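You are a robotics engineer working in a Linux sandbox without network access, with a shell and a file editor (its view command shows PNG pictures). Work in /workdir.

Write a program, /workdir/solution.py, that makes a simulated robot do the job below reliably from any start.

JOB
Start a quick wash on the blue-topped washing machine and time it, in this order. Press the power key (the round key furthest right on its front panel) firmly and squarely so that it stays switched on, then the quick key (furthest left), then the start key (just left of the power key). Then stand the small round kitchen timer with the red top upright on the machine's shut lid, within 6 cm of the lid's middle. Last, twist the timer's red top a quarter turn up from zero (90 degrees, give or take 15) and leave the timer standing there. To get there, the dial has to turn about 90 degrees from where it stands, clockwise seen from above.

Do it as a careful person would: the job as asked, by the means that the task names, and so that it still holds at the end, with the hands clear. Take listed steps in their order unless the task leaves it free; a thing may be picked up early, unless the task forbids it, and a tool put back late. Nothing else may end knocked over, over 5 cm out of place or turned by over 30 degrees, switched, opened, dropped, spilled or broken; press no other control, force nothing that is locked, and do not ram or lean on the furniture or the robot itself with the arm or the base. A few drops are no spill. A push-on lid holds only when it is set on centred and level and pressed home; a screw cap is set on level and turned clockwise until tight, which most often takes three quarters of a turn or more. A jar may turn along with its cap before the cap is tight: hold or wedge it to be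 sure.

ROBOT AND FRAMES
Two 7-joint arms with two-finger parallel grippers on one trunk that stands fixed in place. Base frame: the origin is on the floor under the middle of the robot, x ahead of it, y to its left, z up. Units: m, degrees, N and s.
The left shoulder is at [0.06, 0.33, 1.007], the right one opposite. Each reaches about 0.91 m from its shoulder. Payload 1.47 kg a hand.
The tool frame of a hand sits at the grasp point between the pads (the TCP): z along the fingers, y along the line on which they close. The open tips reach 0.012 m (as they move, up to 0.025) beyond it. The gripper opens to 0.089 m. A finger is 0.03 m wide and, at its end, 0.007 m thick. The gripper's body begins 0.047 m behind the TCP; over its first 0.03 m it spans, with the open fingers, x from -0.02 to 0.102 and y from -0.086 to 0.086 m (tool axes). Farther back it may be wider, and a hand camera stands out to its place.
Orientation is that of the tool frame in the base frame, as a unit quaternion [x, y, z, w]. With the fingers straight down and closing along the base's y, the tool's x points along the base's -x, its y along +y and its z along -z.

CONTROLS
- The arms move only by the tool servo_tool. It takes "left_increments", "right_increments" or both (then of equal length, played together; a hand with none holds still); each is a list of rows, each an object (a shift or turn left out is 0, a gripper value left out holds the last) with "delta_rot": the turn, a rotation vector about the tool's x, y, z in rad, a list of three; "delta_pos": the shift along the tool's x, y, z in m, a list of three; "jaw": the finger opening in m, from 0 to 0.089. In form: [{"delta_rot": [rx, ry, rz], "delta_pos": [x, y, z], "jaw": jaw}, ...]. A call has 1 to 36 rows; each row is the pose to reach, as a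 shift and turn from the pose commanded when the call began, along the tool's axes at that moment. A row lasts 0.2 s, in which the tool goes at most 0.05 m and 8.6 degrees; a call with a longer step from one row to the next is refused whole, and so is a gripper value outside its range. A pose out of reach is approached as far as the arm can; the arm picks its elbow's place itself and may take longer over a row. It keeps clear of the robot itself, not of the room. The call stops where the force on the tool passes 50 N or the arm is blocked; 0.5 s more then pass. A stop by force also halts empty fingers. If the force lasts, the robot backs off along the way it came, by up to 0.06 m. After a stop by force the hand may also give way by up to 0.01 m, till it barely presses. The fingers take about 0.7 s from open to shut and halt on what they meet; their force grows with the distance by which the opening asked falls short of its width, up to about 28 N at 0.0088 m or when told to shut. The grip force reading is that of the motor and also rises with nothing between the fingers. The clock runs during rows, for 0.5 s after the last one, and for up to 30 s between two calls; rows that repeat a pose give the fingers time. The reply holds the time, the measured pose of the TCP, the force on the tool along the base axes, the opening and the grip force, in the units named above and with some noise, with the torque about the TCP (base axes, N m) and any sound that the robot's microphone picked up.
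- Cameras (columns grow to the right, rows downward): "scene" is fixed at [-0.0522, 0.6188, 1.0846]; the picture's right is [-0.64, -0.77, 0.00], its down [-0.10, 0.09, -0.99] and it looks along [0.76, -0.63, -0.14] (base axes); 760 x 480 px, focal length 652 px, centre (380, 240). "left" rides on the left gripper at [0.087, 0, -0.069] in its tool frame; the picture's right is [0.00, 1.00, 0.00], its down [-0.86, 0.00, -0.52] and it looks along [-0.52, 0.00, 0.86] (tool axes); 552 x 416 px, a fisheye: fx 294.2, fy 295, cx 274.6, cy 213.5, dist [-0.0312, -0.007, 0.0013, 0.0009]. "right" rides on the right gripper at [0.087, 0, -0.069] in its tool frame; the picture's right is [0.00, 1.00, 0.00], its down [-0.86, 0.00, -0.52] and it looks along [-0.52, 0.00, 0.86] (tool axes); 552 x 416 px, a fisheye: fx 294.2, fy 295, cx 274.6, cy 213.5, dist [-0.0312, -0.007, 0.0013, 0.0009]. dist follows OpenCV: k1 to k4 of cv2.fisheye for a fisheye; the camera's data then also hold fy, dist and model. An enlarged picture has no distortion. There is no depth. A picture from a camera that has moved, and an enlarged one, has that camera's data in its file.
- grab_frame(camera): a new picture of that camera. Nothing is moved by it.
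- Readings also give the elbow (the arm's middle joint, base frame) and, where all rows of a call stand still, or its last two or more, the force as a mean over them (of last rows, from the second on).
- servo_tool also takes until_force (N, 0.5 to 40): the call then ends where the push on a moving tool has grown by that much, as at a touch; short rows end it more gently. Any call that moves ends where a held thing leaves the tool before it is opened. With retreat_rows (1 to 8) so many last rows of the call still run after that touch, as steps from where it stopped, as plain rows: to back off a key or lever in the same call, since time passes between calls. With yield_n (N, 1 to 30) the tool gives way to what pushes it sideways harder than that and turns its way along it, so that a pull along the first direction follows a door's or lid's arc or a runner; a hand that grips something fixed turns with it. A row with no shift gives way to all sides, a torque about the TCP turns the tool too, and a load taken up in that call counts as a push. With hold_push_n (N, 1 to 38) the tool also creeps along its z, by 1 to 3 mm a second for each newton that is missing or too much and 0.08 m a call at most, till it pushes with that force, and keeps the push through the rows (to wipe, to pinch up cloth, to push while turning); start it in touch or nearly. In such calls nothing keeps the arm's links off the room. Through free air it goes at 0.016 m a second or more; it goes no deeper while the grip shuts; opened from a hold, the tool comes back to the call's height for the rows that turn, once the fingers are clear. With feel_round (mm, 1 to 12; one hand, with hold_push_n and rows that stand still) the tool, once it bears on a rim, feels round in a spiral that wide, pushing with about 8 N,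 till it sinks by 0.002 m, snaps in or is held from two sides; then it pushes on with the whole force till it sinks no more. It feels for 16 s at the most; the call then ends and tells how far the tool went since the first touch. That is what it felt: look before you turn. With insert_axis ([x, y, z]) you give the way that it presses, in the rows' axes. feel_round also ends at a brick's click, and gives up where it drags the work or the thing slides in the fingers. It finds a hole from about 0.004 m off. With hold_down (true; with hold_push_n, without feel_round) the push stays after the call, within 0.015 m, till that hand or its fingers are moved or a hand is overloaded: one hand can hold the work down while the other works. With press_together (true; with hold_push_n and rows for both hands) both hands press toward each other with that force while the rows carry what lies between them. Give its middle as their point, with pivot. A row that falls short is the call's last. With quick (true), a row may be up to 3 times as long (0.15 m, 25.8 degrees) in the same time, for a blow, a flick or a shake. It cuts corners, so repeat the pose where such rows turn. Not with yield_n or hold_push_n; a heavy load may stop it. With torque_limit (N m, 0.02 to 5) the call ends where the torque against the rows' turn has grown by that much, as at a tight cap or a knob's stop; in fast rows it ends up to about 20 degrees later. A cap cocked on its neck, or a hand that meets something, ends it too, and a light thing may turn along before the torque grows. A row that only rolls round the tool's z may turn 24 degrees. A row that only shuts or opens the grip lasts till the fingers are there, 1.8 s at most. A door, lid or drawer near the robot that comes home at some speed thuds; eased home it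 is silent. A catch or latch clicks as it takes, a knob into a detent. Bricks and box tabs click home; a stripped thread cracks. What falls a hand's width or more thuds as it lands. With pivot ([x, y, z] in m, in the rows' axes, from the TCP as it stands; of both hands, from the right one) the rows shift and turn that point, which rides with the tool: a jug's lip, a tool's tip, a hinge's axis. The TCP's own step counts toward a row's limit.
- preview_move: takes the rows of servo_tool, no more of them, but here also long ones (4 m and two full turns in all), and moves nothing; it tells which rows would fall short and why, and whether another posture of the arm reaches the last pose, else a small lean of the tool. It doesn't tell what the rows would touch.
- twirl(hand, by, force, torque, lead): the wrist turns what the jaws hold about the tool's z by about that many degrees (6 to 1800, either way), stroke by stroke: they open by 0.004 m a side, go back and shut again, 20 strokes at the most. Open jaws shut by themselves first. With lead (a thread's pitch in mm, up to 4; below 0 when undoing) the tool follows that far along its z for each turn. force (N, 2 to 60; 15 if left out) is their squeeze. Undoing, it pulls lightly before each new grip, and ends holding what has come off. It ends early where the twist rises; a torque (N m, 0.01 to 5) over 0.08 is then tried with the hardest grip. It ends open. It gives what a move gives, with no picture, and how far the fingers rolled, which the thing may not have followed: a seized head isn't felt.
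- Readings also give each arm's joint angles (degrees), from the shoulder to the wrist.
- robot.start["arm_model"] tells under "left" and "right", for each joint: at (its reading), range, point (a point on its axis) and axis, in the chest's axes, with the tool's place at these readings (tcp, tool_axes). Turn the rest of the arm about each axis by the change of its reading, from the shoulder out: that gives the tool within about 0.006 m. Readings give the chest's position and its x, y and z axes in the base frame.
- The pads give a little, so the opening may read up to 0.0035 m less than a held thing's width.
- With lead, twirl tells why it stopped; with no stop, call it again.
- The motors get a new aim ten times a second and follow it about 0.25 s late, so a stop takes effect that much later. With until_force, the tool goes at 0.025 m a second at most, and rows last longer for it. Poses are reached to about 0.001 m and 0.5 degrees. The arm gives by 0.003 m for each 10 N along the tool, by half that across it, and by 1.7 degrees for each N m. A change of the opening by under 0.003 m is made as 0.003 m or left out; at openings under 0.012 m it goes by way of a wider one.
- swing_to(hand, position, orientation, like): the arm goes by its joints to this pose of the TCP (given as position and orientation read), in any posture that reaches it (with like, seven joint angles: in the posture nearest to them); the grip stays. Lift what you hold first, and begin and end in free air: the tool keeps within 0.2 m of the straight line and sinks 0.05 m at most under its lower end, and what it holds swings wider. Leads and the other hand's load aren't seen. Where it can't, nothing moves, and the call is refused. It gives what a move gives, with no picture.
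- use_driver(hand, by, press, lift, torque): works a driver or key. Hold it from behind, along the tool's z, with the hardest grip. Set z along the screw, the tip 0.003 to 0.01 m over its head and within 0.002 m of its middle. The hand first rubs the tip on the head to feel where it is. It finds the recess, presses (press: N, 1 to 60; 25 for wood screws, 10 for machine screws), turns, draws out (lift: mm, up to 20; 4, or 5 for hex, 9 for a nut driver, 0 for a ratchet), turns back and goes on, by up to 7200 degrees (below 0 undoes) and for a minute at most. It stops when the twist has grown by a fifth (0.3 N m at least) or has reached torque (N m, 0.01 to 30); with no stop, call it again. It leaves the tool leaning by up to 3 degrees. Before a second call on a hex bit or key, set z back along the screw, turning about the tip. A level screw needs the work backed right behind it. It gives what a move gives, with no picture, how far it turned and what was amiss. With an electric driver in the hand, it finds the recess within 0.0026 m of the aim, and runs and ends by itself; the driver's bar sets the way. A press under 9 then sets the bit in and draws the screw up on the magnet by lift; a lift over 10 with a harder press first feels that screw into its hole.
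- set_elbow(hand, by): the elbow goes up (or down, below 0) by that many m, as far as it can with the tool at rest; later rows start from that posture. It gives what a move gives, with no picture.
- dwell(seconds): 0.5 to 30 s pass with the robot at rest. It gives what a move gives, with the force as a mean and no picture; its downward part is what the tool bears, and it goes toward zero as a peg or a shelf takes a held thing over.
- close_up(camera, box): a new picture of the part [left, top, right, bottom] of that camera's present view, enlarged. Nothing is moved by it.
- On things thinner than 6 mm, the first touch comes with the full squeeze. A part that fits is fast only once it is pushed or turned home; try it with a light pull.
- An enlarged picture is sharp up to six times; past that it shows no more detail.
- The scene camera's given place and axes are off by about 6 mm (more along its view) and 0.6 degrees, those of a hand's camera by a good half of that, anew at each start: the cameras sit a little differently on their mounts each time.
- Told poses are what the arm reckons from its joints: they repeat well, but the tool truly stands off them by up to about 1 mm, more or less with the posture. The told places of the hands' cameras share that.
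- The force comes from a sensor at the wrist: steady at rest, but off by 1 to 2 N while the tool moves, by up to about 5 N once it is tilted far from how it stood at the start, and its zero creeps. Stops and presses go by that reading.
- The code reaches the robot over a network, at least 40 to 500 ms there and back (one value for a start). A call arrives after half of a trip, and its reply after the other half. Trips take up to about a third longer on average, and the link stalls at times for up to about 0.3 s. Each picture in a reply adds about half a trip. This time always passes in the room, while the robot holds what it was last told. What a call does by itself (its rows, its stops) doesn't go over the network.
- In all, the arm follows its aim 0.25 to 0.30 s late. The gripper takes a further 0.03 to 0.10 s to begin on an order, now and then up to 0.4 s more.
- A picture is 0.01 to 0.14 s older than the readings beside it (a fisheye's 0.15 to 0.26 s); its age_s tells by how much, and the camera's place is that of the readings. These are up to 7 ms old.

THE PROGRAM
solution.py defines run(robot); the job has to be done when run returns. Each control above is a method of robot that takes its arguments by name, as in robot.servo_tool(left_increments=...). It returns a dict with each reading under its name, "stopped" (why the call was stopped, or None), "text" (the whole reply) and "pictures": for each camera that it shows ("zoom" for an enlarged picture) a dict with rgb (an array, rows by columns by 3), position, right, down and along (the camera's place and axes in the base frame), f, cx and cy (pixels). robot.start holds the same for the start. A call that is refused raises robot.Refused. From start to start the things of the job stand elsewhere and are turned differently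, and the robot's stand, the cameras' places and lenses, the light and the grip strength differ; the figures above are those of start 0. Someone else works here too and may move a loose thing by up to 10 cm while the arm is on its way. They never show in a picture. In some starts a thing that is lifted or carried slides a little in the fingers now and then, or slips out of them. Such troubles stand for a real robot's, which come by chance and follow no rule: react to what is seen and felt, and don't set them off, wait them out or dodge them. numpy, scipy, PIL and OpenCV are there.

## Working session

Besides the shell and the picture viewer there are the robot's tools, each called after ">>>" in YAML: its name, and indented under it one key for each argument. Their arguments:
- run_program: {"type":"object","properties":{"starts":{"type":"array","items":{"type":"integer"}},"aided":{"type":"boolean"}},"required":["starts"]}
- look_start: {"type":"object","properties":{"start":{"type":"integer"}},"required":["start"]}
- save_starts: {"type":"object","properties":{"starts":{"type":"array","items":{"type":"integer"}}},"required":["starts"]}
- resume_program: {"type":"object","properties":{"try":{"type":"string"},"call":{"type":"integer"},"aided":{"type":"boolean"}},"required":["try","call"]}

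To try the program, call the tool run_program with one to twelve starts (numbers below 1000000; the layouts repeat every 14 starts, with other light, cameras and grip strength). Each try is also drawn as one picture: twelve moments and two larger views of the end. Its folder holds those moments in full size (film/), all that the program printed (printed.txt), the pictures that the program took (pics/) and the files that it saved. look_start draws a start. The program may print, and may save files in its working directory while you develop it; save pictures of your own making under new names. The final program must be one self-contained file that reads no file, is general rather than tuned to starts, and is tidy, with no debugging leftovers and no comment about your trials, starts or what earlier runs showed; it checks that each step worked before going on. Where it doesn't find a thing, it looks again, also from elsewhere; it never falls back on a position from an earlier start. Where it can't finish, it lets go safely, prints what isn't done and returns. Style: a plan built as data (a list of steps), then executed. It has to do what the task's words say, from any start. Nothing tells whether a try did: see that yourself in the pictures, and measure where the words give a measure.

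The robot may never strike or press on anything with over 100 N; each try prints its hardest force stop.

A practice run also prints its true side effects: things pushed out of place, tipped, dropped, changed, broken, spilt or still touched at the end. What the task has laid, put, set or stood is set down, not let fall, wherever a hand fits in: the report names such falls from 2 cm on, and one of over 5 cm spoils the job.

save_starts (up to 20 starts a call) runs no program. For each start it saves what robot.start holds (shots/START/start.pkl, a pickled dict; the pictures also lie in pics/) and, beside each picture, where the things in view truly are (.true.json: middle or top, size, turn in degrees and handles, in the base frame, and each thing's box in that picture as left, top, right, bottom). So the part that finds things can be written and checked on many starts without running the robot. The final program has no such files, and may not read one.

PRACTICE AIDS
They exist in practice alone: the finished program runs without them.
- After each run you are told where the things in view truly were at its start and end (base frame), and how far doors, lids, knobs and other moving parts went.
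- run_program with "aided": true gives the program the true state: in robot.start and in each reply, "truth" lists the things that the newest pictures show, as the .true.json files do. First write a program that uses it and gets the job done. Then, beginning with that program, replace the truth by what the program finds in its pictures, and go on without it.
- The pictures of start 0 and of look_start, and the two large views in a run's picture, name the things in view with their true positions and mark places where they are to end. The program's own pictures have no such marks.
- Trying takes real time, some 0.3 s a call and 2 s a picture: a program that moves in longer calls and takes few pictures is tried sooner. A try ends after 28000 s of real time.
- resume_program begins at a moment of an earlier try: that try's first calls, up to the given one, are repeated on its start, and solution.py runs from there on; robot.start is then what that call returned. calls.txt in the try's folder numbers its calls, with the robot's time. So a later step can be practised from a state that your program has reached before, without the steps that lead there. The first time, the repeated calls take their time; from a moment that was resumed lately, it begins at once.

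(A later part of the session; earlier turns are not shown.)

View /tmp/d.png

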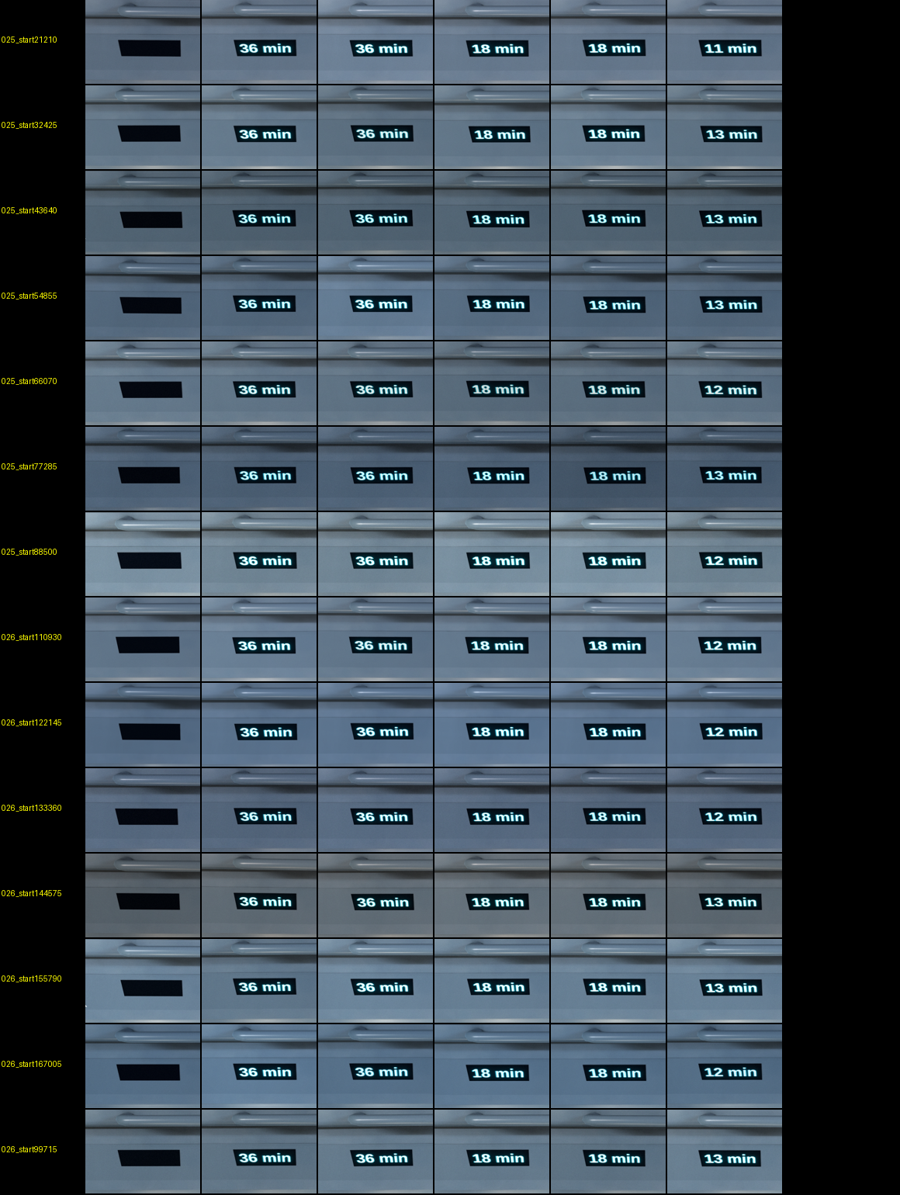

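View /workdir/runs/025_start77285/film.png

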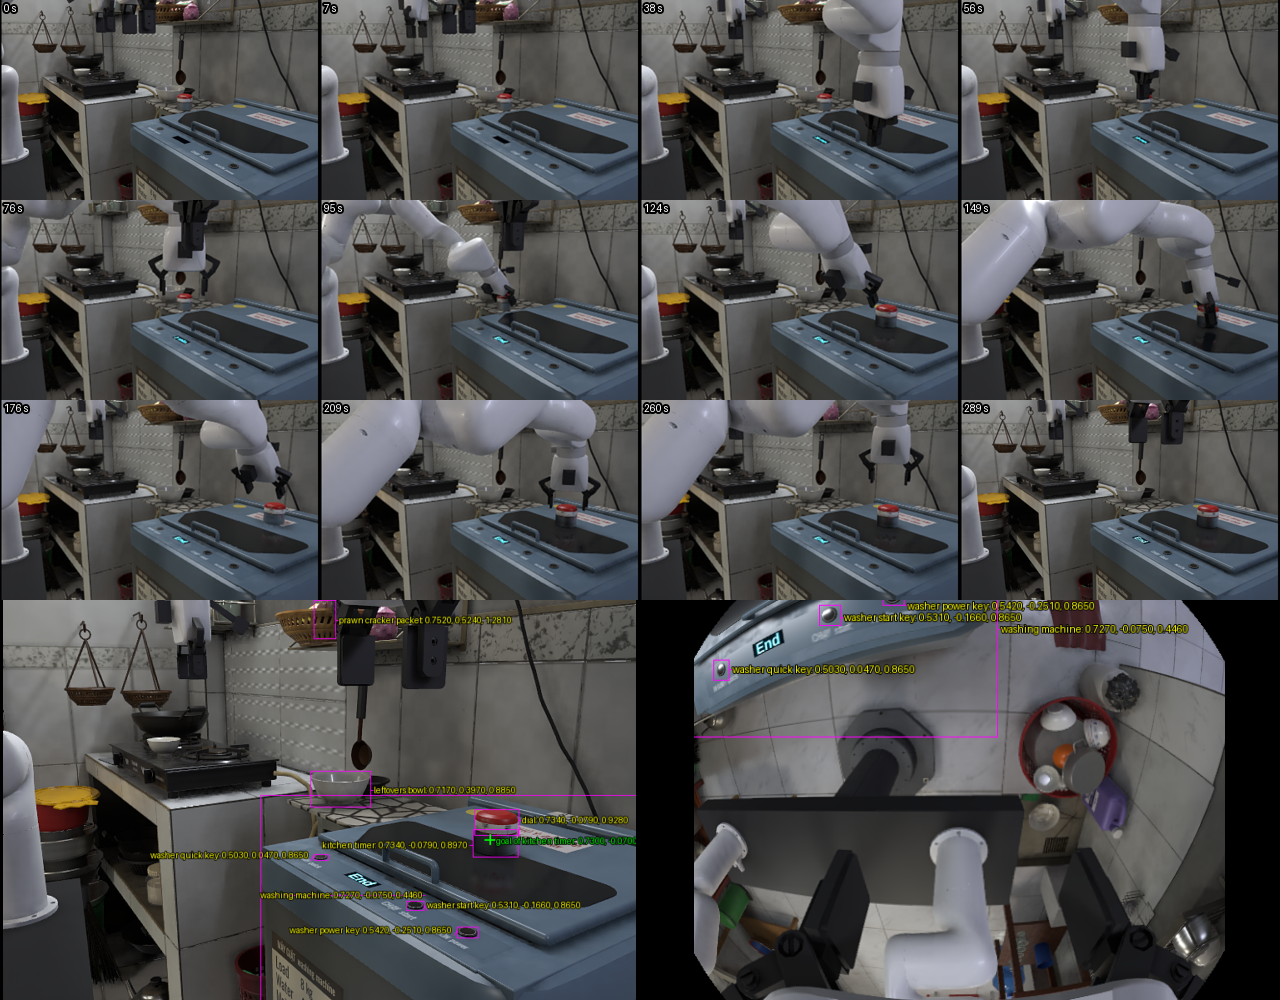

